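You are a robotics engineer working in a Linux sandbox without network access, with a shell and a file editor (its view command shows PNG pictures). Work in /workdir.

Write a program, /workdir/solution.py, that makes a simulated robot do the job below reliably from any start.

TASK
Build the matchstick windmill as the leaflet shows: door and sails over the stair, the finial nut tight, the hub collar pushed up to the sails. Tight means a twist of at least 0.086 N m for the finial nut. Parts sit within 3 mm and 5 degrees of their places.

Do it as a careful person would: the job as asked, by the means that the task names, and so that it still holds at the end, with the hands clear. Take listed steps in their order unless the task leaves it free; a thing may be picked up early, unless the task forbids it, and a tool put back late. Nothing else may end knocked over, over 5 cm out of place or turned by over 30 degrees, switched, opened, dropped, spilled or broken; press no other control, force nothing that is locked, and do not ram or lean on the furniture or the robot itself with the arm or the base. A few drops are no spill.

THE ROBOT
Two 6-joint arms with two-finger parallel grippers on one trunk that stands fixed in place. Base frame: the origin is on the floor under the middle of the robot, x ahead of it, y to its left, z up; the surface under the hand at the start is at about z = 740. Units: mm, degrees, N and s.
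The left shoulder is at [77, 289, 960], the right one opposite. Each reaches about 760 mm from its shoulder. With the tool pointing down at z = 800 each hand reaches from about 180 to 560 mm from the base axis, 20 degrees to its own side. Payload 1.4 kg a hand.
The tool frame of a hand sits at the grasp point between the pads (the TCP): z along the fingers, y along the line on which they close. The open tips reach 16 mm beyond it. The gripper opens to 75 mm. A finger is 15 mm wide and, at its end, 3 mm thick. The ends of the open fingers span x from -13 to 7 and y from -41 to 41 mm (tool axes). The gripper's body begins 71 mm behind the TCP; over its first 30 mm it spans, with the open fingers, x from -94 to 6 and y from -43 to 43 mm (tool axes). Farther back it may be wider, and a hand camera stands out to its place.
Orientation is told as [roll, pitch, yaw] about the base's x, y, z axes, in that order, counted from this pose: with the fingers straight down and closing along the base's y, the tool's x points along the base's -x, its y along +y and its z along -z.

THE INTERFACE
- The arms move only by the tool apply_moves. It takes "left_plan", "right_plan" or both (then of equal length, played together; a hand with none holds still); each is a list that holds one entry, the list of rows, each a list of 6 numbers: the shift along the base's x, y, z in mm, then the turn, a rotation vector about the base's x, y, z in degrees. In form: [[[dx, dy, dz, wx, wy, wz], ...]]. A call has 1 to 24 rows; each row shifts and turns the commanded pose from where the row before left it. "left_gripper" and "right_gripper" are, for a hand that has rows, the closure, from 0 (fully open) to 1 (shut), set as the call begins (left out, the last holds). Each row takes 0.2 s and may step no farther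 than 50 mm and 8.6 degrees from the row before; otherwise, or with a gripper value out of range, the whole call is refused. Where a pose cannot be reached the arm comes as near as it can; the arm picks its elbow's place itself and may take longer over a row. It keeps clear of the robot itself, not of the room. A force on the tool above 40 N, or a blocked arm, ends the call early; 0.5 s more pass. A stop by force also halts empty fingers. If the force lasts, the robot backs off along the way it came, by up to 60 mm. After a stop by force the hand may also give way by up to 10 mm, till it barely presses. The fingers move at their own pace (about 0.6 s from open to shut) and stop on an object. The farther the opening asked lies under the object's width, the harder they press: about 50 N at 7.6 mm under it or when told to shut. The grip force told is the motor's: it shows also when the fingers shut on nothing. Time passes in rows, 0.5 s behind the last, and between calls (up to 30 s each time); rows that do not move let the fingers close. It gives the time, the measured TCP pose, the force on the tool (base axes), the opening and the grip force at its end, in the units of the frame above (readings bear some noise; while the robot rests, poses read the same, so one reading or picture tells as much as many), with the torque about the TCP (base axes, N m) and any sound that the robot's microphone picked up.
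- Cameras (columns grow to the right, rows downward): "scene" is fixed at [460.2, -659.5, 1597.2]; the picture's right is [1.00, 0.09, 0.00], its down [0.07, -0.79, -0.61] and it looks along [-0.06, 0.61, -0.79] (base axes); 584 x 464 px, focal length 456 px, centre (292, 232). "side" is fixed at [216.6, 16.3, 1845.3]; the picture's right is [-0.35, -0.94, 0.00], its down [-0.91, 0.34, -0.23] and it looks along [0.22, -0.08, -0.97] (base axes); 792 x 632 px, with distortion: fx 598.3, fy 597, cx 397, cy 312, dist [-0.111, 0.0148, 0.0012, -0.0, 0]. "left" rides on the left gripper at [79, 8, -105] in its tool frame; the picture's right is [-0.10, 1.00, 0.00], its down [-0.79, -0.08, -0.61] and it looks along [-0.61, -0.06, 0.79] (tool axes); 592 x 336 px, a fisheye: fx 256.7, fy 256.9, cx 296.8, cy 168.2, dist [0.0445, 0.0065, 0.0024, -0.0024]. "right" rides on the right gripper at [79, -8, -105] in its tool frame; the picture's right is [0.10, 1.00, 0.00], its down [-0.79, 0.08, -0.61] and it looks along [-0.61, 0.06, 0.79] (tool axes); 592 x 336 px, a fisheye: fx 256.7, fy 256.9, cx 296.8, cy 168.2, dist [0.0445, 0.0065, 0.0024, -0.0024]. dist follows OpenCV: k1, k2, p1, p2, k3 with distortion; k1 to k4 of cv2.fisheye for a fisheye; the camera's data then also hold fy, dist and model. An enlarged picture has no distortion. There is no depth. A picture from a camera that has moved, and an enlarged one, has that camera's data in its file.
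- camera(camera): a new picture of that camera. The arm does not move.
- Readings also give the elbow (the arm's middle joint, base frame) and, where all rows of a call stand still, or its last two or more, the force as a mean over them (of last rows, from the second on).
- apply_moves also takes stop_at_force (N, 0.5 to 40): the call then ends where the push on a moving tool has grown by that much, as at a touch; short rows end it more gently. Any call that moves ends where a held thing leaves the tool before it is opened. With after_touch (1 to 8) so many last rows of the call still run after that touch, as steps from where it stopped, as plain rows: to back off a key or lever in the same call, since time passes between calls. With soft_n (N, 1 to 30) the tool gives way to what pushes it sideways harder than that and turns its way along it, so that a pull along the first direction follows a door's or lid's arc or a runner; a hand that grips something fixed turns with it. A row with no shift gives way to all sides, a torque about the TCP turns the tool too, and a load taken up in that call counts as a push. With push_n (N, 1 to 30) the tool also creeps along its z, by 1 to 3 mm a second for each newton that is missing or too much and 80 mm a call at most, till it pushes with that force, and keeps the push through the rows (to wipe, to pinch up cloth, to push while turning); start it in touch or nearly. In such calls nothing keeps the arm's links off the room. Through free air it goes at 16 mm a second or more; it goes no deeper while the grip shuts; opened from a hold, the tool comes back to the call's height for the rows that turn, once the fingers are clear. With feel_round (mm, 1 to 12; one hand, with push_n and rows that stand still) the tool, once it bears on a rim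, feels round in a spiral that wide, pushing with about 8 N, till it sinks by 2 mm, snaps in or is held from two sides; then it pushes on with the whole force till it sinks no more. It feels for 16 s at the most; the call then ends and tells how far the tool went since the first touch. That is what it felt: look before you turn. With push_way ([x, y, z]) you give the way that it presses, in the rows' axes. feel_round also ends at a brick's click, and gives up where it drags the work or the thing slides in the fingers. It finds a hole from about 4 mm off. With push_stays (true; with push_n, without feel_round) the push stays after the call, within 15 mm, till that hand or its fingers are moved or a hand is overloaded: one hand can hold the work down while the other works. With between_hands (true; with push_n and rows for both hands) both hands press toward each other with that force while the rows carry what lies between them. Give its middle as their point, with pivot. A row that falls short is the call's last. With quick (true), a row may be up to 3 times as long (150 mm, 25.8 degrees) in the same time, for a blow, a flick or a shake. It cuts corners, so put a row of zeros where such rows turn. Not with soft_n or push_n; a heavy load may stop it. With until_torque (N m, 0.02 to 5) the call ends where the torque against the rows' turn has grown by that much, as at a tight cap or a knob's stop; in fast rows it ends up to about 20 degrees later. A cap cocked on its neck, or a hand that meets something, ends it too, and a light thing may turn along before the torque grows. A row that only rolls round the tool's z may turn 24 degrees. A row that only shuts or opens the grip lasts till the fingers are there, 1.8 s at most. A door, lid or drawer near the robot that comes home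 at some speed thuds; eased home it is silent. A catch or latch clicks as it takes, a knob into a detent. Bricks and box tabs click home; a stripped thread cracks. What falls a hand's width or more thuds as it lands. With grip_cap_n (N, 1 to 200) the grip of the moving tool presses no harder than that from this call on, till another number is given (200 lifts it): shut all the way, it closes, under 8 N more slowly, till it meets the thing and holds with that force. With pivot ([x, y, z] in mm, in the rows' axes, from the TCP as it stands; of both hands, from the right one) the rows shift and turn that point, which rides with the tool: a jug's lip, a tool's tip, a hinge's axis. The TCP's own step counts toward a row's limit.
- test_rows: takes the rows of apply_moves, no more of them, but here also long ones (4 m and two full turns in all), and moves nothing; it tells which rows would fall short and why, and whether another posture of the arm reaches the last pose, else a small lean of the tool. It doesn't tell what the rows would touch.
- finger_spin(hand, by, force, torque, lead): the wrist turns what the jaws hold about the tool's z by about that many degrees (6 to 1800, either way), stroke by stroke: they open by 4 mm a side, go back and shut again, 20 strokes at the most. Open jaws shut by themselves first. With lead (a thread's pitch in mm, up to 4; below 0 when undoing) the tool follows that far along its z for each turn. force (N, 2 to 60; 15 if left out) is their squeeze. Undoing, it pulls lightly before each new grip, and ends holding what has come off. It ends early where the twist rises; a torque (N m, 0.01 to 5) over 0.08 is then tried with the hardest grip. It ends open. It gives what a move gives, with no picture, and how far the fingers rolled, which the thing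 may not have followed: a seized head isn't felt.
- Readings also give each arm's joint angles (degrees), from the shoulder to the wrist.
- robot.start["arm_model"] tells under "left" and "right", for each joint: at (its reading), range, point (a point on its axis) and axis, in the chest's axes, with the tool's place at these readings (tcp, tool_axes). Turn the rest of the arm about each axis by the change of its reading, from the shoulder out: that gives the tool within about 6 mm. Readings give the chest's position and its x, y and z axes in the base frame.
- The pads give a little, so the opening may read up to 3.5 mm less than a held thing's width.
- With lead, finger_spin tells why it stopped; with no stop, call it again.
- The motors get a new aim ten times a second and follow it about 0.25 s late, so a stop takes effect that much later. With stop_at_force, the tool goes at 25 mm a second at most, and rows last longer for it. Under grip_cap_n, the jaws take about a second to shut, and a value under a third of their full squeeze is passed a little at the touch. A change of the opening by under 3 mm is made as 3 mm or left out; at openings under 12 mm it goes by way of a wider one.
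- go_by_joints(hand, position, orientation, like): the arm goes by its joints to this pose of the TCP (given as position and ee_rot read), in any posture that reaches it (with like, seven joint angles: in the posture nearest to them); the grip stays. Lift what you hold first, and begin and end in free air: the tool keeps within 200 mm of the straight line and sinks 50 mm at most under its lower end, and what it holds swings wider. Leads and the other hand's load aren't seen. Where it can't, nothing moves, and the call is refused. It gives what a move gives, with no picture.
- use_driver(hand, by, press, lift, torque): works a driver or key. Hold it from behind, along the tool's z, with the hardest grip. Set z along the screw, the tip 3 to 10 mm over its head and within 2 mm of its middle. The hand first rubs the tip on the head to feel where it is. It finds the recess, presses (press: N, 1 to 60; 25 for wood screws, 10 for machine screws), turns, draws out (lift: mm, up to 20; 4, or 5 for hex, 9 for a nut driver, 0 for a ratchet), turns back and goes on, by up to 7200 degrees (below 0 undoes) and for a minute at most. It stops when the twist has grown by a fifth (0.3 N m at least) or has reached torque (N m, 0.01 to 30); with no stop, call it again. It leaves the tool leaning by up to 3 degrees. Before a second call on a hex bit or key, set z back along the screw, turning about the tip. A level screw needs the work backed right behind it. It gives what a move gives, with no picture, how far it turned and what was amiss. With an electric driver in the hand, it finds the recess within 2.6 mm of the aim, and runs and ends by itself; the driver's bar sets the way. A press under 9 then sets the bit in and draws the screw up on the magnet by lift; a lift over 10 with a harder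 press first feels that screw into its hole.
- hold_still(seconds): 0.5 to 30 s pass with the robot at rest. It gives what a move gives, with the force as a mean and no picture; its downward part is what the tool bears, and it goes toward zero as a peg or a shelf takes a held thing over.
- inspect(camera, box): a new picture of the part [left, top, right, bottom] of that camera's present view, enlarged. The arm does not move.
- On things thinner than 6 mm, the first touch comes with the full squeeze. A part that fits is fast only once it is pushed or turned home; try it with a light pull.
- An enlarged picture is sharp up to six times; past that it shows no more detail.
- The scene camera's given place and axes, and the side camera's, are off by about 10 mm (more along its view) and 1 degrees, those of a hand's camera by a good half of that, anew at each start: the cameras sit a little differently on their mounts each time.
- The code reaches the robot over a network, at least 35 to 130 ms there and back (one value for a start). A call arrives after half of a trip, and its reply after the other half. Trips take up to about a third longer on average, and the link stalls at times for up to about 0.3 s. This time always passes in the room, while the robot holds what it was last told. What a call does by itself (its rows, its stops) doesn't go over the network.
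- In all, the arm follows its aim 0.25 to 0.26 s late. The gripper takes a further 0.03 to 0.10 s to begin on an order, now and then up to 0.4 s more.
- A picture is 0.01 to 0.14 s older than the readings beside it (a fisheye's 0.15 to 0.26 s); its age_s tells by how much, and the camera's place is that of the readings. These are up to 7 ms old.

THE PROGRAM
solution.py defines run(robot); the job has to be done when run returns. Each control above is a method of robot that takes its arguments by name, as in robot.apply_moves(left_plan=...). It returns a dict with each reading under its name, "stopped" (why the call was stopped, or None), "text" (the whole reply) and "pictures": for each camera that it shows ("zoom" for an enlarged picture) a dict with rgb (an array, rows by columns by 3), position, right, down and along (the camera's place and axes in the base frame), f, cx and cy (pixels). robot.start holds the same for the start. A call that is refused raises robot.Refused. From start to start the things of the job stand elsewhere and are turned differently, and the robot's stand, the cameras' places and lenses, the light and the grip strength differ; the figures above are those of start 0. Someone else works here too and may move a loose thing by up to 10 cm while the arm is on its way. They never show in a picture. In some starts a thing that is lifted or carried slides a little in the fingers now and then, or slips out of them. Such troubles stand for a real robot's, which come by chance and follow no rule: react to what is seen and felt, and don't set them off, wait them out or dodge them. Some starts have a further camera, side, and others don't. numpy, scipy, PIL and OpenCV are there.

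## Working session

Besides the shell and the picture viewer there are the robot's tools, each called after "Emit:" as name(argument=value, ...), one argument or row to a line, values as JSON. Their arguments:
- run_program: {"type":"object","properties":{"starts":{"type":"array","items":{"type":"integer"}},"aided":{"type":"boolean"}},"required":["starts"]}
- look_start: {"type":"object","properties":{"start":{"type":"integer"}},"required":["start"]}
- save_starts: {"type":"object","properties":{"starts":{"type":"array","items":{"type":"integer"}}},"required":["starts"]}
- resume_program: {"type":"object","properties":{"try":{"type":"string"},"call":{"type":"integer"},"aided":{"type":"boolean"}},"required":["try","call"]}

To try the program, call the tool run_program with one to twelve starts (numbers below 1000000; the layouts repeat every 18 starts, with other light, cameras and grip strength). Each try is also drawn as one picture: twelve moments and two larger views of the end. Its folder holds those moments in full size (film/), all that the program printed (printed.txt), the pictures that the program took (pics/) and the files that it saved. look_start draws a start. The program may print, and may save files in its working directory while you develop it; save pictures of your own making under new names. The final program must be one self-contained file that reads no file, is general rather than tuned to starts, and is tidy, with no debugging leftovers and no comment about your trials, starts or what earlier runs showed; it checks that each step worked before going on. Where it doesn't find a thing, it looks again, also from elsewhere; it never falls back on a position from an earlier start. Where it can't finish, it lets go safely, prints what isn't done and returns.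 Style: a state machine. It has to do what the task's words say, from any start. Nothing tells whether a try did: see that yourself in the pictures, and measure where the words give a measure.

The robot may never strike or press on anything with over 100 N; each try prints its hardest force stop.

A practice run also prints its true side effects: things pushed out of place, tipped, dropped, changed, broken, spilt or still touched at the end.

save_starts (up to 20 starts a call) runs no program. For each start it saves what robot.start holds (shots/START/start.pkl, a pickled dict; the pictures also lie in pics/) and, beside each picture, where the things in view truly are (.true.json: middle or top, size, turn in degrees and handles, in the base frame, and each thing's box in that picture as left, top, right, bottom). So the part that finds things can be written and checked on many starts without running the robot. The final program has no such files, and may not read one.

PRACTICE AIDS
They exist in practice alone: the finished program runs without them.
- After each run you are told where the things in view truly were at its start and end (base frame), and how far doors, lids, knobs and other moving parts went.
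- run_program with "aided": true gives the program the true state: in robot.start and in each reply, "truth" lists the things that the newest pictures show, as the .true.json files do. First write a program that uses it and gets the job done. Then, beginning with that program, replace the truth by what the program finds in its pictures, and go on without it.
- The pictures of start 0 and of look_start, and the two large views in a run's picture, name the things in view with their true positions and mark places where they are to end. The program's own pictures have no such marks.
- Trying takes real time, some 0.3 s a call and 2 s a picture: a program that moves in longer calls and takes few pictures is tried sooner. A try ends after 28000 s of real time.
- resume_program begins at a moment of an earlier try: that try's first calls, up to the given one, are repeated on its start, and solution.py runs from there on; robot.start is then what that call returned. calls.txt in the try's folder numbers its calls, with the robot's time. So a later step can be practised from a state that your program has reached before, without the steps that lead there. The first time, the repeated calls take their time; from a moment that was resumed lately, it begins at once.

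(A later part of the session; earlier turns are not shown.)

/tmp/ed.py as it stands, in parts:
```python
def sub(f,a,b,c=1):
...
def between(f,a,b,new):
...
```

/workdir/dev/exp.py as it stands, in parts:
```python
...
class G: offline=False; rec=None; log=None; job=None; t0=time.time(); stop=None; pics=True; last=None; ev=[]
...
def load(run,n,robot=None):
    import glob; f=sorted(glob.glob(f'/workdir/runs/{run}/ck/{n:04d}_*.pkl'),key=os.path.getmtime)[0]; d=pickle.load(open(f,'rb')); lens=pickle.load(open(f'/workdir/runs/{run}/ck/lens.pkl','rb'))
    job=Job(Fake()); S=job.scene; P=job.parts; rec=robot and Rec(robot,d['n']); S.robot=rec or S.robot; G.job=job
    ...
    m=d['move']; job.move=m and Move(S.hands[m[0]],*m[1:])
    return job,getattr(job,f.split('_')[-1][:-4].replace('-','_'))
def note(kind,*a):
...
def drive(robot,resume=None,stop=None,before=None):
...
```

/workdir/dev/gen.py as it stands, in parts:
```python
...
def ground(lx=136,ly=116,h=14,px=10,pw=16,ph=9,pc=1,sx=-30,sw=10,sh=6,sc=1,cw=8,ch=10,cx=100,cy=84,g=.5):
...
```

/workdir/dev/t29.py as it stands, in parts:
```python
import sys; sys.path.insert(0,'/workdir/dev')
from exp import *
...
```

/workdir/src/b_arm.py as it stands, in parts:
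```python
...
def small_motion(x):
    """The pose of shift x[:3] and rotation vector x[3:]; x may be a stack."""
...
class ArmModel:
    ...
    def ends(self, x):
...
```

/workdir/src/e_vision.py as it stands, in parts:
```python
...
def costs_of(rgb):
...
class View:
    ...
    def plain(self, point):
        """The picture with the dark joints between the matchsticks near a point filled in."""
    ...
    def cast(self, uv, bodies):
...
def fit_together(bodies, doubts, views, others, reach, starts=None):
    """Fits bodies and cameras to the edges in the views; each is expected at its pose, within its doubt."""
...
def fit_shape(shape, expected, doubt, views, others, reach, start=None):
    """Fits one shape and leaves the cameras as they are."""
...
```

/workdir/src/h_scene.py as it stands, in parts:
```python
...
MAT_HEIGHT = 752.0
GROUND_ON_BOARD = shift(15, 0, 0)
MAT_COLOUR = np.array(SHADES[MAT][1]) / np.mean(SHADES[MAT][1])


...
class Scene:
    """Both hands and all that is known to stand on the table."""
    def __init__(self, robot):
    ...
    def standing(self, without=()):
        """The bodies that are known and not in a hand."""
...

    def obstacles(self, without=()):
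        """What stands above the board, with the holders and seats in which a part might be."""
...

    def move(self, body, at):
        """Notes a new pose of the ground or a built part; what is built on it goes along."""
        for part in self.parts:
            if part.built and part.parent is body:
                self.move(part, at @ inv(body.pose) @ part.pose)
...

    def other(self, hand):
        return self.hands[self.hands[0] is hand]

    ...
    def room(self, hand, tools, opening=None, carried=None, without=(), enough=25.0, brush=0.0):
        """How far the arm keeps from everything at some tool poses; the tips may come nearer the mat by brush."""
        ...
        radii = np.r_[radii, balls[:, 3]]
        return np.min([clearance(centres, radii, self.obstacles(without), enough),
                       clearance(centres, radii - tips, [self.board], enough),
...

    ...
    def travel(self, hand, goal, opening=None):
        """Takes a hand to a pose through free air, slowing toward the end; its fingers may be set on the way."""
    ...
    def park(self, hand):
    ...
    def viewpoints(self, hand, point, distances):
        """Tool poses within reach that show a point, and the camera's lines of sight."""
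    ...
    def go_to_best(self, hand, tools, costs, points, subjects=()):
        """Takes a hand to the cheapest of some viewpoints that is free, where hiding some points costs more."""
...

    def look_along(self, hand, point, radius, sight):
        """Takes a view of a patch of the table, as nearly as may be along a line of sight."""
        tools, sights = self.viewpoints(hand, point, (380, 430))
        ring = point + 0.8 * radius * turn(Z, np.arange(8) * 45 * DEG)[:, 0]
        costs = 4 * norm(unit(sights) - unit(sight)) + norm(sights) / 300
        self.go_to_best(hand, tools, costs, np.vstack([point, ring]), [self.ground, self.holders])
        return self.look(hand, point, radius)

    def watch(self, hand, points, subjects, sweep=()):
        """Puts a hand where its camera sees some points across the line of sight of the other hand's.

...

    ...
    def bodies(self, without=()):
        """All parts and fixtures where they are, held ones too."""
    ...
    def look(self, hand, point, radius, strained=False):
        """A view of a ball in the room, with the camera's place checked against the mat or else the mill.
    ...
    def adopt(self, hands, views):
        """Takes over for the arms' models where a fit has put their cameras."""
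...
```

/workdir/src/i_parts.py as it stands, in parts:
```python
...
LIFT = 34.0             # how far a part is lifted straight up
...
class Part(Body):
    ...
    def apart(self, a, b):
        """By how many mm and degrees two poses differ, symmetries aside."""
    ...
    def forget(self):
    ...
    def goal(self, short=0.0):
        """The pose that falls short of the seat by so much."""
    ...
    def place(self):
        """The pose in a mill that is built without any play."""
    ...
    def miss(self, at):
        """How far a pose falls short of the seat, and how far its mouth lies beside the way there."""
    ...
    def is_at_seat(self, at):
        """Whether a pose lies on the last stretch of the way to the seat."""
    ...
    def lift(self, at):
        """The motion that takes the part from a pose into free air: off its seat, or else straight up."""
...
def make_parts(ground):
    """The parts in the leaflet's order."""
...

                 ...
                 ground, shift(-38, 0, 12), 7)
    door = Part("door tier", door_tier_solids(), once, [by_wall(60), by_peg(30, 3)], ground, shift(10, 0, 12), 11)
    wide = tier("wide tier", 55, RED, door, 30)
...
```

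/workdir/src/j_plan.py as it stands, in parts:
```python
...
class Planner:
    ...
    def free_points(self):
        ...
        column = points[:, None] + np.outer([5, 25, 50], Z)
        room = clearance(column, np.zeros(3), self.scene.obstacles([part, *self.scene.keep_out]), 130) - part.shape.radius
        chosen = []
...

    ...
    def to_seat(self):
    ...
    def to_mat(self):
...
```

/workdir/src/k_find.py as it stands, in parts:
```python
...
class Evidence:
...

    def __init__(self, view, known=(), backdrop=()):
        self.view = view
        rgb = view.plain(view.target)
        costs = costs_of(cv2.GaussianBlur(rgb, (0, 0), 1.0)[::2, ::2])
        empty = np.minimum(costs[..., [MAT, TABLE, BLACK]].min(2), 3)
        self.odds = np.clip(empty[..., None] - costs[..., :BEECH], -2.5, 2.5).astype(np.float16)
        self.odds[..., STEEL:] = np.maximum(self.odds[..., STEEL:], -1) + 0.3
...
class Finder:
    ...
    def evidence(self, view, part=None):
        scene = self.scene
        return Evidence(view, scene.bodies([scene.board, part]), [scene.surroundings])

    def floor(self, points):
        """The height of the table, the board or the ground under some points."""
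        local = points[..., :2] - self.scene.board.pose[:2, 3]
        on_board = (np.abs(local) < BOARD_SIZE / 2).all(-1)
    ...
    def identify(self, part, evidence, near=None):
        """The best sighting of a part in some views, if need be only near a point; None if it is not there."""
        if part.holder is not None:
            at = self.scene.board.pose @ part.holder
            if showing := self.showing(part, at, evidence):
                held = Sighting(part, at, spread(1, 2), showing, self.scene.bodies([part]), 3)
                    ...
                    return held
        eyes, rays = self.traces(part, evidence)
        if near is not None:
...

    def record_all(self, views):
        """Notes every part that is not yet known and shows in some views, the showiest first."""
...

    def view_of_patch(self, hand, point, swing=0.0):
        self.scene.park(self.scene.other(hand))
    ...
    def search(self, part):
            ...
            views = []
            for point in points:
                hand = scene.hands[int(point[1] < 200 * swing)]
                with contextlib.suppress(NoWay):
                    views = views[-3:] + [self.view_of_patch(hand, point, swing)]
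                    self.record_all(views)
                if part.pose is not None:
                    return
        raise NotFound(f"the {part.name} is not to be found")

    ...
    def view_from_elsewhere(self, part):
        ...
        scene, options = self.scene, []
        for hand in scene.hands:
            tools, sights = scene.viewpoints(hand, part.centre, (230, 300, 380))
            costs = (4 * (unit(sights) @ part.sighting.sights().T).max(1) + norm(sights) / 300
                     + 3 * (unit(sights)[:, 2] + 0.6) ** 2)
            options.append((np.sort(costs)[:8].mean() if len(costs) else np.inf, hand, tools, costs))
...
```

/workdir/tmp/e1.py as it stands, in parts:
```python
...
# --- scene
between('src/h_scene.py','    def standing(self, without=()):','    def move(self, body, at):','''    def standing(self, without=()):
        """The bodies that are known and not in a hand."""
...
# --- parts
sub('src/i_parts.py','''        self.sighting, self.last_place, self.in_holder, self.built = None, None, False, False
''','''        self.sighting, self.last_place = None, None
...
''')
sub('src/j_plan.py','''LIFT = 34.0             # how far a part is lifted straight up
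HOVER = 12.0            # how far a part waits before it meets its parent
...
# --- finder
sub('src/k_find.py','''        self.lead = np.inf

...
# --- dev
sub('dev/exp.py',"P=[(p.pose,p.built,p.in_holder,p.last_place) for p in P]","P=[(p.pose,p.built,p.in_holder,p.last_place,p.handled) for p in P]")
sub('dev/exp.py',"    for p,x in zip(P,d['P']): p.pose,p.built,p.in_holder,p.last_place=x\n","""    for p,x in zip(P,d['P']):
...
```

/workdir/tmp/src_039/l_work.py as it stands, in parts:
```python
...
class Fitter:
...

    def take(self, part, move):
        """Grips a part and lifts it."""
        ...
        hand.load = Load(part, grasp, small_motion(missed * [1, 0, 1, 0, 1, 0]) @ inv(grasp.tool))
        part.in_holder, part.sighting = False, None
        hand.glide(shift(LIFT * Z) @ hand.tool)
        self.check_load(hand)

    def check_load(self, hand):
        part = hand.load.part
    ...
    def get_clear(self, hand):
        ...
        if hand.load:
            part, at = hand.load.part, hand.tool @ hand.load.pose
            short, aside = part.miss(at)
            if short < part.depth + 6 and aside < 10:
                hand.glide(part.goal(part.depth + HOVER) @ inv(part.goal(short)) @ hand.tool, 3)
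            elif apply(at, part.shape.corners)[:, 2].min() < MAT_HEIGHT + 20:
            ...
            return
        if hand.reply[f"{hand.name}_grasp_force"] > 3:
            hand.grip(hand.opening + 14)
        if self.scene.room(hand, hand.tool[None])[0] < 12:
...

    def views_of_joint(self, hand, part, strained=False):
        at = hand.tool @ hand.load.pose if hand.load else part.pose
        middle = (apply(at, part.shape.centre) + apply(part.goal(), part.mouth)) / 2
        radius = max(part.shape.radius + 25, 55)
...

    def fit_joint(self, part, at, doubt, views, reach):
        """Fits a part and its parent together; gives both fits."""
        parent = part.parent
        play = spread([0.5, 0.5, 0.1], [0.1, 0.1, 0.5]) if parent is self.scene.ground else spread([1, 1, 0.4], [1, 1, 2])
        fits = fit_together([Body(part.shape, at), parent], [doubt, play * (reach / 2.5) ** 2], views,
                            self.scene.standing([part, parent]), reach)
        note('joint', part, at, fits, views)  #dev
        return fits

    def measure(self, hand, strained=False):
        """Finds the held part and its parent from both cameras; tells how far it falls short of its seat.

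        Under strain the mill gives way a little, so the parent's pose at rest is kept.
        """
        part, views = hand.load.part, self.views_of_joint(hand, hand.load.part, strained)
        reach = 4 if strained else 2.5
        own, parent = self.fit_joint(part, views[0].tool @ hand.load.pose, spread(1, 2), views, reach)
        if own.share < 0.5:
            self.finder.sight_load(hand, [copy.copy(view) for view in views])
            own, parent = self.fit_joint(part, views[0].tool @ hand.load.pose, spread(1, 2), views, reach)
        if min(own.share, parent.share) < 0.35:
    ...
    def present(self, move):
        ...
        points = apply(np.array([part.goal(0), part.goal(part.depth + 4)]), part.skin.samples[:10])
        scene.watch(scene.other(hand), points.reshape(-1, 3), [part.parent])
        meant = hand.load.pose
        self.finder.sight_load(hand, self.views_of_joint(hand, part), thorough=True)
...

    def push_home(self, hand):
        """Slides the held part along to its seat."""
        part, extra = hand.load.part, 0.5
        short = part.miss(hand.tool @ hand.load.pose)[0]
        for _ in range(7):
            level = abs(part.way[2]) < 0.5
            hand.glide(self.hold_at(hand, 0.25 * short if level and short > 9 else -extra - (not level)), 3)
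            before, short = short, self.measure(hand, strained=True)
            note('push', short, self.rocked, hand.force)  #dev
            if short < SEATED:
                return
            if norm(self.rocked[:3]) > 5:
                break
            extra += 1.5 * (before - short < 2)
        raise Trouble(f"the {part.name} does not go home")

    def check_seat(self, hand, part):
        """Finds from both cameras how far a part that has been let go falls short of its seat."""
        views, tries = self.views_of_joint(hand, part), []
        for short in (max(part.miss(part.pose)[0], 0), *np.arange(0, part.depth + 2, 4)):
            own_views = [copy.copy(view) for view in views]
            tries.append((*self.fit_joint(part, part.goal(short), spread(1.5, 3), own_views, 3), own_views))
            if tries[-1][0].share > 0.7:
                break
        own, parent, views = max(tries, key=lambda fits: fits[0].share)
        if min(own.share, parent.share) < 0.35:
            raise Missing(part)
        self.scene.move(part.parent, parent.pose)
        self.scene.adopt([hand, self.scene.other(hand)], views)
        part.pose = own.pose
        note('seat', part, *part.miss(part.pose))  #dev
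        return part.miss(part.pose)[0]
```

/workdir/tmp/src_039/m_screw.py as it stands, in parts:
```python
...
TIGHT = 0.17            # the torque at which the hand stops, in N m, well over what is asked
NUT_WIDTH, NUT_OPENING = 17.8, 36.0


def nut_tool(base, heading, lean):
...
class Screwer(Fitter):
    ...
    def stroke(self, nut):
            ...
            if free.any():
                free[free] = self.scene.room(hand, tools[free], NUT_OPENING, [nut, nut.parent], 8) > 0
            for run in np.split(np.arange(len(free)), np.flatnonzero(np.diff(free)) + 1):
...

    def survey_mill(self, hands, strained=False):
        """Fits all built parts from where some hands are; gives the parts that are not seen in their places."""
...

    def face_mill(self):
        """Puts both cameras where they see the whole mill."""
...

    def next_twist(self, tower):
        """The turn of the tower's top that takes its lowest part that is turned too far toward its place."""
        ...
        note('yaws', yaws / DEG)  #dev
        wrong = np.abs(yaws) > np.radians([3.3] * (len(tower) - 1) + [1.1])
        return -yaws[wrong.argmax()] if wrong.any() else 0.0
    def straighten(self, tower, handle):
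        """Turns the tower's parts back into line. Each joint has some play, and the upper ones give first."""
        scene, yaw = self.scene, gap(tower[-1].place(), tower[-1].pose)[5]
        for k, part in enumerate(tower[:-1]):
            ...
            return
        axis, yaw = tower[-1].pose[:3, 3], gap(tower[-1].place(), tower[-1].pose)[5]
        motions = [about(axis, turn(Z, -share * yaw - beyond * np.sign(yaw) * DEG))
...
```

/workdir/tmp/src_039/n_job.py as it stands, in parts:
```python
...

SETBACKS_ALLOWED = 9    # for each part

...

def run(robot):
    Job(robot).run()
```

View /workdir/tmp/a.png

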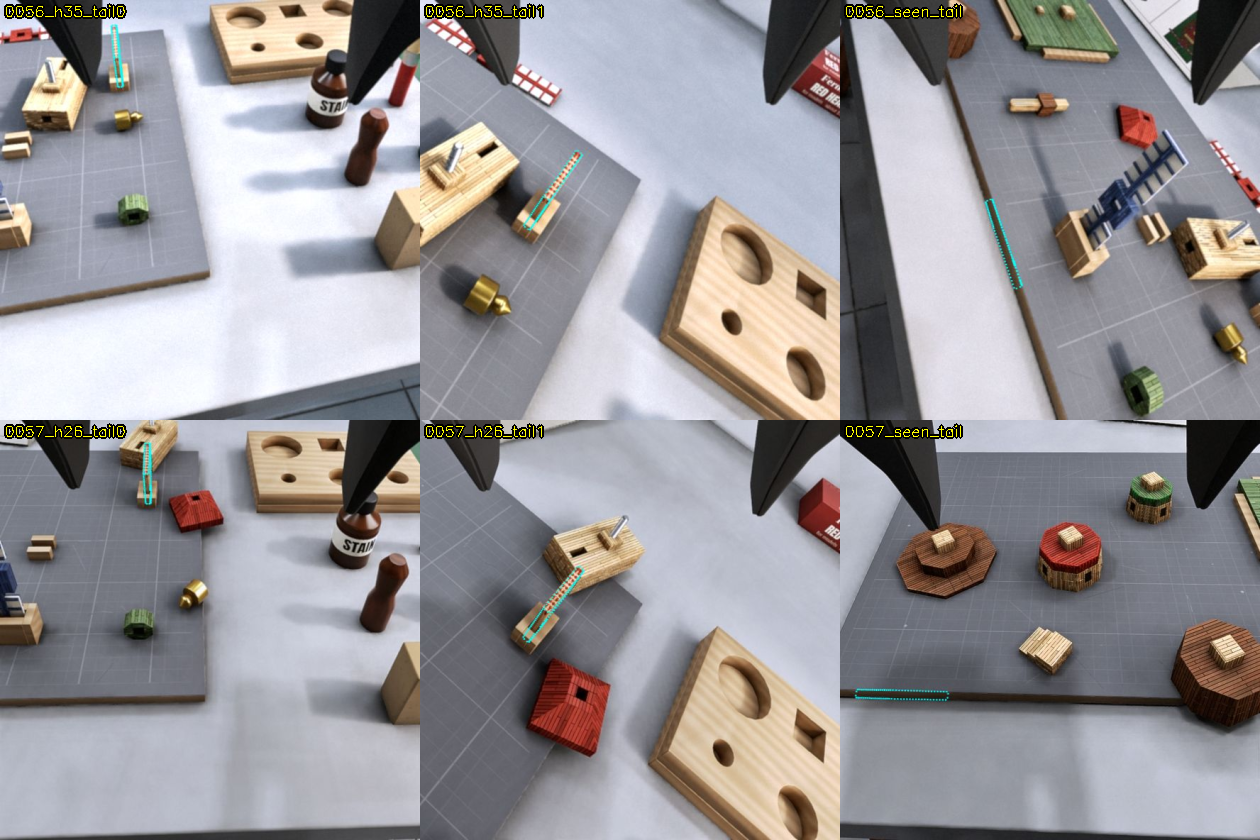

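```bash
cd /workdir; export OMP_NUM_THREADS=1 OPENBLAS_NUM_THREADS=1; cat > tmp/e2.py <<'E'
import sys; sys.path.insert(0,'/workdir/dev')
from ed import *
between('src/h_scene.py','    def obstacles(self','    def move(self, body, at):','''    def presumed(self, without=()):
        """Parts that are not seen in their holders or on their seats, but might be there."""
        parts = [part for part in self.parts if part not in without]
        return ([Body(p.shape, self.board.pose @ p.holder) for p in parts if p.holder is not None and not p.in_holder]
                + [Body(p.shape, p.goal()) for p in parts if p.pose is None and p.handled and p.parent.built])

    def obstacles(self, without=()):
        return self.standing([self.board, *without]) + self.presumed(without)

''')
sub('src/h_scene.py',"self.obstacles(without), enough),","self.obstacles(without) + self.keep_out, enough),")
sub('src/j_plan.py',"self.scene.obstacles([part, *self.scene.keep_out])","self.scene.obstacles([part])")
sub('src/k_find.py','''    def __init__(self, view, known=(), backdrop=()):
        self.view = view
        rgb = view.plain(view.target)
        costs = costs_of(cv2.GaussianBlur(rgb, (0, 0), 1.0)[::2, ::2])
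        empty = np.minimum(costs[..., [MAT, TABLE, BLACK]].min(2), 3)
''','''    def __init__(self, view, board, known, backdrop):
        self.view = view
        rgb = view.plain(view.target)
        costs = costs_of(cv2.GaussianBlur(rgb, (0, 0), 1.0)[::2, ::2])
        empty = np.minimum(costs[..., [MAT, TABLE, BLACK]].min(2), 3)
        uv = 2.0 * np.stack(np.indices(empty.shape)[::-1], -1).reshape(-1, 2)
        rim = (view.cast(uv, [board])[1] == RIM).reshape(empty.shape).astype(np.uint8)
        rim = cv2.dilate(rim, np.ones((3, 3))) > 0
        empty[rim] = np.minimum(empty[rim], costs[rim][:, [RIM, BEECH, WOOD]].min(1))
''')
sub('src/k_find.py','''        return Evidence(view, scene.bodies([scene.board, part]), [scene.surroundings])
''','''        known = scene.bodies([scene.board, part]) + scene.presumed([part])
        return Evidence(view, scene.board, known, [scene.surroundings])
''')
between('src/k_find.py','''        if part.holder is not None:
            at = self.scene.board.pose @ part.holder
            if showing''','        eyes, rays = self.traces(part, evidence)','')
between('src/k_find.py','    def record_all(self, views):','    def view_of_patch','''    def record_all(self, views, wanted=None):
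        """Notes every part that is not yet known and shows in some views, the showiest first."""
        evidence = [self.evidence(view, wanted) for view in views]
        order = [part for part in self.scene.parts if part.holder is None or part is wanted]
        for part in 2 * sorted(order, key=lambda part: -part.showiness):
            if part.pose is None and (sighting := self.identify(part, evidence)):
                self.record(part, sighting)
                for e in evidence:
                    e.cover([part])

    def look_in_holder(self, part):
        """Looks from both sides whether a part stands in its holder."""
        scene, evidence = self.scene, []
        held = Body(part.shape, scene.board.pose @ part.holder)
        hand = scene.hands[int(held.centre[1] < 150)]
        scene.park(scene.other(hand))
        for swing in np.radians([45, -35] + self.random.uniform(-10, 10, 2)):
            with contextlib.suppress(NoWay):
                view = scene.look_along(hand, held.centre, part.shape.radius + 30, turn(Z, swing) @ (0.75, 0, -0.66), 300)
                evidence.append(self.evidence(view, part))
                sighting = Sighting(part, held.pose, spread(1, 2), evidence, scene.bodies([part]), 3)
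                note('holder', sighting.share, sighting.colour)  #dev
                if (sighting.good or sighting.sharp and sighting.colour > 0) and part.apart(sighting.pose, held.pose)[0] < 3:
                    self.record(part, sighting)

''')
sub('src/k_find.py','''        scene = self.scene
        points = apply(scene.board.pose, [(x, y * side, 0) for side in (1, -1) for x, y in PATCHES])
''','''        scene = self.scene
        if part.holder is not None:
            self.look_in_holder(part)
            part.last_place = (scene.board.pose @ part.holder)[:3, 3]
        points = apply(scene.board.pose, [(x, y * side, 0) for side in (1, -1) for x, y in PATCHES])
''')
sub('src/k_find.py','''            for point in points:
                hand = scene.hands[int(point[1] < 200 * swing)]
                with contextlib.suppress(NoWay):
                    views = views[-3:] + [self.view_of_patch(hand, point, swing)]
                    self.record_all(views)
                if part.pose is not None:
                    return
        raise NotFound''','''            for point in points:
                if part.pose is not None:
                    return
                with contextlib.suppress(NoWay):
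                    views = views[-3:] + [self.view_of_patch(scene.hands[int(point[1] < 200 * swing)], point, swing)]
                    self.record_all(views, part)
        if part.pose is None:
            raise NotFound''')
sub('src/h_scene.py','''    def look_along(self, hand, point, radius, sight):
        """Takes a view of a patch of the table, as nearly as may be along a line of sight."""
        tools, sights = self.viewpoints(hand, point, (380, 430))''','''    def look_along(self, hand, point, radius, sight, distance=380):
        """Takes a view of a patch of the table, as nearly as may be along a line of sight."""
        tools, sights = self.viewpoints(hand, point, (distance, distance + 50))''')
sub('src/h_scene.py',"[self.ground, self.holders])\n        return self.look","[self.ground, self.holders])\n        return self.look")

# --- handling
sub('src/l_work.py','''        part.in_holder, part.sighting = False, None
        hand.glide(shift(LIFT * Z) @ hand.tool)
''','''        part.holder, part.sighting, part.in_holder, part.handled = None, None, False, True
        hand.glide(part.lift(part.pose) @ hand.tool)
''')
between('src/l_work.py','''            part, at = hand.load.part, hand.tool @ hand.load.pose
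            short, aside''','''            return
        if hand.reply''','''            part, at = hand.load.part, hand.tool @ hand.load.pose
            if part.is_at_seat(at) or apply(at, part.shape.corners)[:, 2].min() < MAT_HEIGHT + 20:
                hand.glide(part.lift(at) @ hand.tool, 3)
''')
between('src/l_work.py','    def fit_joint(self','    def measure(self','''    def fit_joint(self, part, at, doubt, views, reach):
        """Fits a part and its parent together; gives both fits. The tower may have been twisted."""
        parent, tries = part.parent, []
        play = spread([0.5, 0.5, 0.1], [0.1, 0.1, 0.5]) if parent is self.scene.ground else spread([1, 1, 0.4], [1, 1, 2])
        for angle in (0, -6, 6, -12, 12, -18) if parent is not self.scene.ground else (0,):
            twist, own_views = self.scene.twist(angle * DEG), [copy.copy(view) for view in views]
            others = [Body(body.shape, twist @ body.pose) if getattr(body, "parent", None) is parent and body.built else body
                      for body in self.scene.standing([part, parent])]
            fits = fit_together([Body(part.shape, at), Body(parent.shape, twist @ parent.pose)],
                                [doubt, play * (reach / 2.5) ** 2], own_views, others, reach)
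            tries.append((fits[1].share - 0.12 * (angle != 0), fits, own_views))
            if fits[1].share > 0.6:
                break
        _, fits, own_views = max(tries, key=lambda option: option[0])
        for view, fitted in zip(views, own_views):
            view.pose = fitted.pose
        note('joint', part, at, fits, views)  #dev
        return fits

''')
sub('src/h_scene.py','''    def other(self, hand):''','''    def twist(self, angle):
        """A turn about the tower's axis."""
        return about(apply(self.ground.pose, TOWER_ON_GROUND), turn(Z, angle))

    def other(self, hand):''')
sub('src/h_scene.py','''GROUND_ON_BOARD = shift(15, 0, 0)
''','''GROUND_ON_BOARD = shift(15, 0, 0)
TOWER_ON_GROUND = np.array([10.0, 0.0, 12.0])
''')
sub('src/i_parts.py',"ground, shift(10, 0, 12), 11)","ground, shift(TOWER_ON_GROUND), 11)")
sub('src/l_work.py','''        scene.watch(scene.other(hand), points.reshape(-1, 3), [part.parent])
''','''        ends = [self.hold_at(hand, 0)] + [about(part.goal()[:3, 3], turn(Z, share * part.twist)) @ self.hold_at(hand, 0)
                                          for share in (0.5, 1) if part.twist]
        scene.watch(scene.other(hand), points.reshape(-1, 3), [part.parent], ends + [ends[-1] @ shift(0, 0, -BACK_OFF)])
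''')
between('src/l_work.py','    def push_home(self','',"") if False else None
between('src/l_work.py','    def push_home(self',None,'''    def push_home(self, hand):
        """Slides the held part along until it is at its seat, or nearly there and goes no farther."""
        part, stalls = hand.load.part, 0
        short, level = part.miss(hand.tool @ hand.load.pose)[0], abs(part.way[2]) < 0.5
        for _ in range(7):
            beyond = 0.5 + 1.5 * stalls + (not level)
            hand.glide(self.hold_at(hand, 0.25 * short if level and short > 9 else -beyond), 3)
            before, short = short, self.measure(hand, strained=True)
            note('push', short, self.rocked, hand.force)  #dev
            stalls += before - short < 2
            if short < SEATED + 0.6 * min(stalls, 3):
                return
            if norm(self.rocked[:3]) > 5:
                break
        raise Trouble(f"the {part.name} does not go home")

    def check_seat(self, part, hand):
        """Finds from both cameras how far a part that is not held falls short of its seat; None if it is not there."""
        expected, tries = np.clip(0 if part.pose is None else part.miss(part.pose)[0], 0, part.depth), []
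        views = self.views_of_joint(hand, part, part.goal(expected))
        for short in (expected, *np.arange(0, part.depth + 2, 4)):
            own_views = [copy.copy(view) for view in views]
            tries.append((*self.fit_joint(part, part.goal(short), spread(1.5, 3), own_views, 3), own_views))
            if min(tries[-1][0].share, tries[-1][1].share + 0.2) > 0.7:
                break
            if tries[-1][1].share > 0.5:
                self.scene.move(part.parent, tries[-1][1].pose)
        own, parent, views = max(tries, key=lambda fits: fits[0].share)
        if own.share < 0.45 or parent.share < 0.35 or own.count < 15:
            return None
        self.scene.move(part.parent, parent.pose)
        self.scene.adopt([hand, self.scene.other(hand)], views)
        self.scene.move(part, own.pose)
        note('seat', part, *part.miss(part.pose))  #dev
        return part.miss(part.pose)[0]

    def face_seat(self, part):
        """Puts both cameras where they see a part's seat from different sides."""
        scene, points = self.scene, apply(part.goal(), part.skin.samples[:16])
        first, second = self.finder.random.permutation(scene.hands)
        scene.park(second)
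        scene.face(first, points, [part], (230, 290, 360), self.finder.random.uniform(30, 70) * DEG)
        scene.watch(second, points, [part])
''')
sub('src/l_work.py','''    def views_of_joint(self, hand, part, strained=False):
        at = hand.tool @ hand.load.pose if hand.load else part.pose
''','''    def views_of_joint(self, hand, part, at=None, strained=False):
        at = hand.tool @ hand.load.pose if at is None else at
''')
sub('src/l_work.py',"self.views_of_joint(hand, hand.load.part, strained)","self.views_of_joint(hand, hand.load.part, strained=strained)")
sub('src/h_scene.py','''        """Notes a new pose of the ground or a built part; what is built on it goes along."""
        for part in self.parts:
            if part.built and part.parent is body:''','''        """Notes a new pose of the ground or a part; what is built on it goes along."""
        for part in self.parts:
            if part.built and part.parent is body and body.pose is not None:''')
sub('src/h_scene.py','''    def watch(self, hand''','''    def face(self, hand, points, subjects, distances, aside):
        """Puts a hand where its camera sees some points from the front, by an angle toward its own side."""
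        tools, sights = self.viewpoints(hand, points.mean(0), distances)
        wanted = turn(Z, -hand.side * aside) @ (0.87, 0, -0.5)
        self.go_to_best(hand, tools, 4 * norm(unit(sights) - wanted) + norm(sights) / 300, points, subjects)

    def watch(self, hand''')
# --- nut
sub('src/m_screw.py',"self.scene.room(hand, tools[free], NUT_OPENING, [nut, nut.parent], 8) > 0","self.scene.room(hand, tools[free], NUT_OPENING, without=[nut], enough=8) > 0")
between('src/m_screw.py','''        for hand in scene.hands:
            tools, sights = scene.viewpoints(hand, points.mean(0), (300''','    def next_twist','''        for hand in scene.hands:
            scene.face(hand, points, built, (300, 360, 420), self.finder.random.uniform(42, 58) * DEG)

''')
E
python3 tmp/e2.py; sed -n 1,98p src/f_space.py | grep -n -E 'def |^[A-Z_]+ =' ; grep -n 'roof' src/m_screw.py src/d_kit.py | head
```

```text
8:def finger_points():
19:FINGER_POINTS = finger_points()
21:BODY_BALLS = np.array([(x, y, -84, 18) for x in (-82, -57, -32, -6) for y in (-32, -11, 11, 32)]
26:LINK_BALLS = {1: np.array([(0, 0, z, 45) for z in (130, 200, 264)], float),
31:BEAM = Shape([box(*BEAM_SIZE + 14, BLACK)], 200)
32:LINK_SHAPES = {0: Shape([stack(8, [(-110, 96), (30, 96)], BLACK)], 200),
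39:def gripper_balls(opening):
46:def shape_balls(shape, at):
53:def link_balls(side, tools):
60:def body_room(side, q):
71:def clearance(centres, radii, bodies, enough=25.0):
86:def straight(start, end, step=4.0):
93:def joint_line(side, start, end, step):
src/d_kit.py:52:def roof_solids():
```

```bash
cd /workdir; export OMP_NUM_THREADS=1 OPENBLAS_NUM_THREADS=1; cat > tmp/e3.py <<'E'
import sys; sys.path.insert(0,'/workdir/dev')
from ed import *
between('src/l_work.py','    def take(self, part, move):','    def check_load','''    def grip(self, part, move, tool):
        """Goes in from the stand-off and closes the fingers on a part."""
        hand = move.hand
        self.reach_in(hand, tool)
        missed = gap(np.eye(4), inv(hand.tool) @ tool)
        note('missed', missed)  #dev
        self.close_on(hand, part, move.grasp.width)
        hand.load = Load(part, move.grasp, small_motion(missed * [1, 0, 1, 0, 1, 0]) @ inv(move.grasp.tool))
        part.holder, part.sighting, part.in_holder, part.handled = None, None, False, True

    def take(self, part, move):
        """Grips a part and lifts it."""
        scene, hand = self.scene, move.hand
        skew = inv(part.pose) @ move.source
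        scene.park(scene.other(hand))
        scene.travel(hand, move.source @ move.grasp.tool @ shift(0, 0, -BACK_OFF), move.pick_opening)
        self.finder.confirm(hand, part)
        self.grip(part, move, part.pose @ skew @ move.grasp.tool)
        hand.glide(part.lift(part.pose) @ hand.tool)
        self.check_load(hand)

    def grip_on_seat(self, part, move):
        """Grips a part that is on its way to its seat, with the other camera watching."""
        scene, hand = self.scene, move.hand
        scene.park(scene.other(hand))
        scene.travel(hand, part.pose @ move.grasp.tool @ shift(0, 0, -BACK_OFF), move.pick_opening)
        points = apply(np.array([part.goal(), part.pose]), part.skin.samples[:10]).reshape(-1, 3)
        scene.watch(scene.other(hand), points, [part, part.parent], [part.goal() @ move.grasp.tool])
        if self.check_seat(part, hand) is None:
            raise Missing(part)
        self.grip(part, move, part.pose @ move.grasp.tool)

''')
between('src/m_screw.py','    def survey_mill(self','    def face_mill','''    def find_again(self, part, views):
        """Looks for a built part where it was, and else within the play of its seat."""
        guesses, fits = [part.pose] + [self.scene.twist(angle * DEG) @ part.goal() for angle in (0, -5, 5)], []
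        for at in guesses:
            fits.append(fit_shape(part.shape, at, MILL_DOUBT, views, self.scene.standing([part]), 4))
            if fits[0].share > 0.7 or fits[0].expected < 15:
                break
        best = max(fits, key=lambda fit: fit.share + 0.05 * (fit is fits[0]))
        part.pose = best.pose if best.share > 0.35 else part.pose

    def survey_mill(self, hands, strained=False):
        """Fits all built parts from where some hands are; gives the parts that are not seen in their places."""
        scene, built = self.scene, [part for part in self.scene.parts if part.built]
        top = max(part.centre[2] + part.shape.radius for part in built)
        middle = np.r_[scene.ground.pose[:2, 3], (top + MAT_HEIGHT) / 2]
        views = [scene.look(hand, middle, (top - MAT_HEIGHT) / 2 + 25, strained and hand is hands[0]) for hand in hands]
        for part in built:
            self.find_again(part, views)
        fits = fit_together(built, [MILL_DOUBT] * len(built), views, scene.standing(built), 2.5)
        note('mill', built, fits, views)  #dev
        for part, fit in zip(built, fits):
            if fit.share > 0.3:
                part.pose = fit.pose
        if not strained:
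            scene.adopt(hands, views)
        return [part for part, fit in zip(built, fits) if fit.share <= 0.3 and fit.expected > 15]

''')
sub('src/m_screw.py','''NUT_WIDTH, NUT_OPENING = 17.8, 36.0
''','''NUT_WIDTH, NUT_OPENING = 17.8, 36.0
MILL_DOUBT = spread([2, 2, 0.7], [1, 1, 4])
''')
between('src/m_screw.py','''        scene, yaw = self.scene, gap(tower[-1].place(), tower[-1].pose)[5]''','''        axis, yaw = tower[-1].pose''','''        scene = self.scene
''')
between('src/n_job.py','SETBACKS_ALLOWED = 9','def run(robot):','''SETBACKS_ALLOWED = 10   # for each part
NEAR_SEAT = 1.8         # how far a part that has been let go may be seen to fall short of its seat


class Job:
    def __init__(self, robot):
        self.scene = Scene(robot)
        self.parts = self.scene.parts = make_parts(self.scene.ground)
        self.finder = Finder(self.scene)
        self.worker = Screwer(self.scene, self.finder)
        named = {part.name: part for part in self.parts}
        self.roof, self.nut = named["roof"], named["finial nut"]
        self.tower = self.parts[self.parts.index(named["door tier"]):self.parts.index(self.roof)]
        self.part, self.move, self.failed, self.shunned = None, None, None, collections.defaultdict(list)
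        self.done, self.setbacks, self.twists = set(), collections.Counter(), 0

    def run(self, state=None):
        state = state or self.choose
        while state:
            note('state', self, state)  #dev
            try:
                state = state()
            except (Trouble, self.scene.robot.Refused) as trouble:
                print(f"setback: {trouble}")
                note('trouble', trouble)  #dev
                self.setbacks[self.part] += 1
                if state == self.give_up:
                    break
                self.failed = state
                state = self.recover if self.setbacks[self.part] <= SETBACKS_ALLOWED else self.give_up
        self.report()

    def choose(self):
        """Picks the first step that is not done."""
        if any(hand.load for hand in self.scene.hands):
            return self.plan
        if "calibrate" not in self.done:
            return self.calibrate
        if "survey" not in self.done:
            return self.survey
        for self.part in self.parts:
            if not self.part.built:
                return self.locate
            if self.part is self.nut and "tighten" not in self.done:
                return self.tighten
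            if self.part is self.nut and "straighten" not in self.done:
                return self.review
        return self.finish if "inspect" in self.done else self.inspect

    def calibrate(self):
        for hand in self.scene.hands:
            if len(hand.model.sightings) < 3:
                self.scene.calibrate(hand)
            self.scene.park(hand)
        self.done.add("calibrate")
        return self.choose

    def survey(self):
        for swing in (0, 40 * DEG):
            if any(part.pose is None and part.holder is None for part in self.parts):
                self.finder.survey(swing)
        self.scene.keep_out = [self.scene.surroundings]
        self.done.add("survey")
        return self.choose

    def locate(self):
        """Finds the next part: on its seat, if it may have got there, or else on the table."""
        part = self.part
        if part.handled and (part.pose is None or part.is_at_seat(part.pose)):
            self.worker.face_seat(part)
            if self.worker.check_seat(part, self.scene.hands[0]) is None:
                part.forget()
            elif self.is_seated(part):
                part.built = True
                return self.choose
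            elif part is not self.nut and part.miss(part.pose)[0] < part.gate - 1.5:
                return self.press_home
        if part.pose is None:
            self.finder.search(part)
        self.finder.examine(part)
        return self.plan

    def is_seated(self, part):
        return part.miss(part.pose)[0] < (part.gate - 1.5 if part is self.nut else NEAR_SEAT)

    def plan(self):
        planner = Planner(self.scene, self.part, self.shunned[self.part])
        self.move = planner.to_seat()
        note('plan', planner, self.move)  #dev
        if not self.move.hand.load:
            return self.take
        return self.present if self.move.final else self.set_down

    def take(self):
        self.worker.take(self.part, self.move)
        return self.plan

    def set_down(self):
        self.worker.set_down(self.move)
        return self.plan

    def present(self):
        hand = self.move.hand
        meant = self.worker.present(self.move)
        mm, degrees = self.part.apart(meant, hand.load.pose)
        return self.join if mm < 3 and degrees < 8 else self.plan

    def join(self):
        hand = self.move.hand
        self.worker.enter(hand)
        if self.part is self.nut:
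            with contextlib.suppress(NoWay):
                self.worker.start_thread(hand)
        else:
            self.worker.push_home(hand)
        return self.let_go

    def press_home(self):
        """Pushes a part on that has stayed short of its seat."""
        part = self.part
        motions = [part.goal(share * part.miss(part.pose)[0]) @ inv(part.pose) for share in (0.5, 0)]
        self.move = Planner(self.scene, part, self.shunned[part]).in_place(motions)
        self.worker.grip_on_seat(part, self.move)
        self.worker.push_home(self.move.hand)
        return self.let_go

    def let_go(self):
        part, hand = self.part, self.move.hand
        self.worker.let_go(hand, self.move.leave_opening)
        if self.worker.check_seat(part, hand) is None or not self.is_seated(part):
            raise Trouble(f"the {part.name} is not seen on its seat")
        part.built = True
        return self.choose

    def tighten(self):
        self.worker.screw_down(self.nut)
        self.done.add("tighten")
        return self.choose

    def review(self):
        """Looks the mill over; notes the parts that have come off it, and whether the tower is twisted."""
        self.worker.face_mill()
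        missing = self.worker.survey_mill(self.scene.hands)
        for part in reversed(missing):
            if not any(other.built and other.parent is part for other in self.parts):
                part.forget()
        if not self.nut.built:
            self.done -= {"tighten", "straighten"}
        if "tighten" in self.done and not missing and self.twists < 5 and self.worker.next_twist(self.tower, 1.5):
            return self.straighten
        self.done |= {"straighten"} if "tighten" in self.done else set()
        return self.choose

    def straighten(self):
        self.twists += 1
        self.worker.straighten(self.tower, self.roof)
        return self.review

    def inspect(self):
        """Looks the finished mill over, and checks once more that the collar is up to the sails."""
        if self.review() == self.straighten:
            return self.straighten
        if all(part.built for part in self.parts):
            collar = self.parts[-1]
            self.worker.face_seat(collar)
            collar.built = self.worker.check_seat(collar, self.scene.hands[0]) is not None and self.is_seated(collar)
            if not collar.built:
                raise Trouble("the hub collar is not seen up against the sails")
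            self.done.add("inspect")
        return self.choose

    def recover(self):
        """Gets the hands clear after a setback; if they keep coming, frees the hands and looks the mill over."""
        scene = self.scene
        if self.move:
            self.shunned[self.part].append((self.move.hand, self.move.grasp))
        for hand in sorted(scene.hands, key=lambda hand: hand.load is not None):
            self.worker.get_clear(hand)
        holder = next((hand for hand in scene.hands if hand.load), None)
        if holder:
            with contextlib.suppress(NoWay):
                scene.park(scene.other(holder))
        if self.setbacks[self.part] % 3 or not self.parts[0].built:
            return self.choose
        if holder:
            self.worker.set_down(Planner(scene, holder.load.part).to_mat())
        return self.review

    def give_up(self):
        for hand in self.scene.hands:
            self.worker.get_clear(hand)
            if hand.load:
                self.worker.set_down(Planner(self.scene, hand.load.part).to_mat())
        return self.finish

    def finish(self):
        for hand in self.scene.hands:
            self.scene.park(hand)

    def report(self):
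        undone = [f"the {part.name} is not on" for part in self.parts if not part.built]
        undone += ["the finial nut is not tight"] * ("tighten" not in self.done)
        print("not done: " + "; ".join(undone) if undone else "the windmill is built")


''')
sub('src/m_screw.py','''    def next_twist(self, tower):''','''    def next_twist(self, tower, tolerance=1.1):''')
sub('src/m_screw.py','''np.radians([3.3] * (len(tower) - 1) + [1.1])''','''np.radians([2.2 + tolerance] * (len(tower) - 1) + [tolerance])''')
sub('dev/exp.py',"    return job,getattr(job,f.split('_')[-1][:-4].replace('-','_'))","    return job,getattr(job,f.split('_')[-1][:-4].replace('-','_'),None)")
sub('dev/exp.py',"import glob; f=sorted(glob.glob(f'/workdir/runs/{run}/ck/{n:04d}_*.pkl'),key=os.path.getmtime)[0]","import glob; f=sorted(glob.glob(f'/workdir/runs/{run}/ck/{n:04d}_*.pkl'),key=os.path.getmtime)[0]")
E
python3 tmp/e3.py; sed -n '/def straighten/,$p' src/m_screw.py | head -14; (python3 dev/t28.py 039_start20 039_start21 039_start26 & python3 dev/t28.py 039_start28 039_start32 039_start35; wait) 2>&1 | cut -c1-300; for s in 20 21 32; do ls runs/039_start$s/ck | tail -2; done
```

```text
    def straighten(self, tower, handle):
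        """Turns the tower's parts back into line. Each joint has some play, and the upper ones give first."""
        scene = self.scene
        axis, yaw = tower[-1].pose[:3, 3], gap(tower[-1].place(), tower[-1].pose)[5]
        motions = [about(axis, turn(Z, -share * yaw - beyond * np.sign(yaw) * DEG))
                   for share, beyond in ((0.5, 0), (1, 0), (1, min(abs(yaw) / DEG, 10)))]
        move = Planner(scene, handle).in_place(motions)
        hand, watcher = move.hand, scene.other(move.hand)
        scene.park(watcher)
        scene.travel(hand, handle.pose @ move.grasp.tool @ shift(0, 0, -BACK_OFF), move.pick_opening)
        scene.watch(watcher, np.array([part.centre for part in tower]), tower,
                    [motion @ handle.pose @ move.grasp.tool for motion in motions])
        self.survey_mill([hand, watcher])
        self.reach_in(hand, handle.pose @ move.grasp.tool)
039_start20 16s ['finial nut MISSING', 'tail vane MISSING', 'blue sail MISSING']
039_start21 15s ['head MISSING', 'finial nut 1/62 s0.80 c1.8', 'tail vane MISSING', 'blue sail MISSING']
039_start26 13s ['finial nut 5/16 s0.48 c1.6', 'tail vane MISSING', 'blue sail MISSING']
039_start28 14s ['finial nut 0/68 s0.94 c1.9', 'tail vane MISSING', 'blue sail MISSING']
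039_start32 15s ['finial nut 1/30 s0.77 c1.5', 'tail vane MISSING', 'blue sail MISSING']
039_start35 17s ['tail vane MISSING', 'blue sail MISSING', 'hub collar 0/45 s0.74 c1.2']
0435_tighten.pkl
lens.pkl
0708_tighten.pkl
lens.pkl
0474_tighten.pkl
lens.pkl
```

```bash
cd /workdir; export OMP_NUM_THREADS=1 OPENBLAS_NUM_THREADS=1; cat > build.py <<'E'
# joins src/*.py into one file: python3 build.py [target]
import glob,re,sys,dis,builtins,types
out=[]
for f in sorted(glob.glob('/workdir/src/?_*.py')):
    lines=[l for l in open(f).read().split('\n') if not re.match(r'from [a-z]_\w+ import \*',l) and not l.rstrip().endswith('#dev')]
    out.append('\n'.join(lines).strip('\n'))
text='\n\n\n'.join(out)+'\n'
code=compile(text,'solution','exec'); env={}; exec(code,env)
def walk(c):
    yield c
    for k in c.co_consts:
        if isinstance(k,types.CodeType): yield from walk(k)
used=set(); attrs=set(); stored=set()
for c in walk(code):
    for i in dis.get_instructions(c):
        if i.opname in('LOAD_GLOBAL','LOAD_NAME'):
            used.add(i.argval)
            if i.opname=='LOAD_GLOBAL' and i.argval not in env and not hasattr(builtins,i.argval): print('undefined',i.argval,c.co_qualname)
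        if i.opname in('LOAD_ATTR','LOAD_METHOD'): attrs.add(i.argval)
        if i.opname=='STORE_ATTR': stored.add(i.argval)
print('unused names:',[n for n in env if n not in used and not n.startswith('__') and n!='run'])
meths={n for v in env.values() if isinstance(v,type) and v.__module__=='builtins' for n in vars(v) if not n.startswith('__')}
print('unused members:',sorted((meths|stored)-attrs-used))
print('long lines:',sum(len(l)>120 for l in text.split('\n')),'lines',text.count('\n'))
open(sys.argv[1] if len(sys.argv)>1 else '/workdir/tmp/built.py','w').write(text)
E
python3 build.py; cat > solution.py <<'E'
import sys; sys.path.insert(0,'/workdir/dev')
from exp import *
def run(robot): drive(robot,stop=lambda j,n: n=='recover' and len(G.ev)>8)
E
```

```text
unused names: ['STIFFNESS']
unused members: ['faces', 'failed', 'force']
long lines: 12 lines 3000
```

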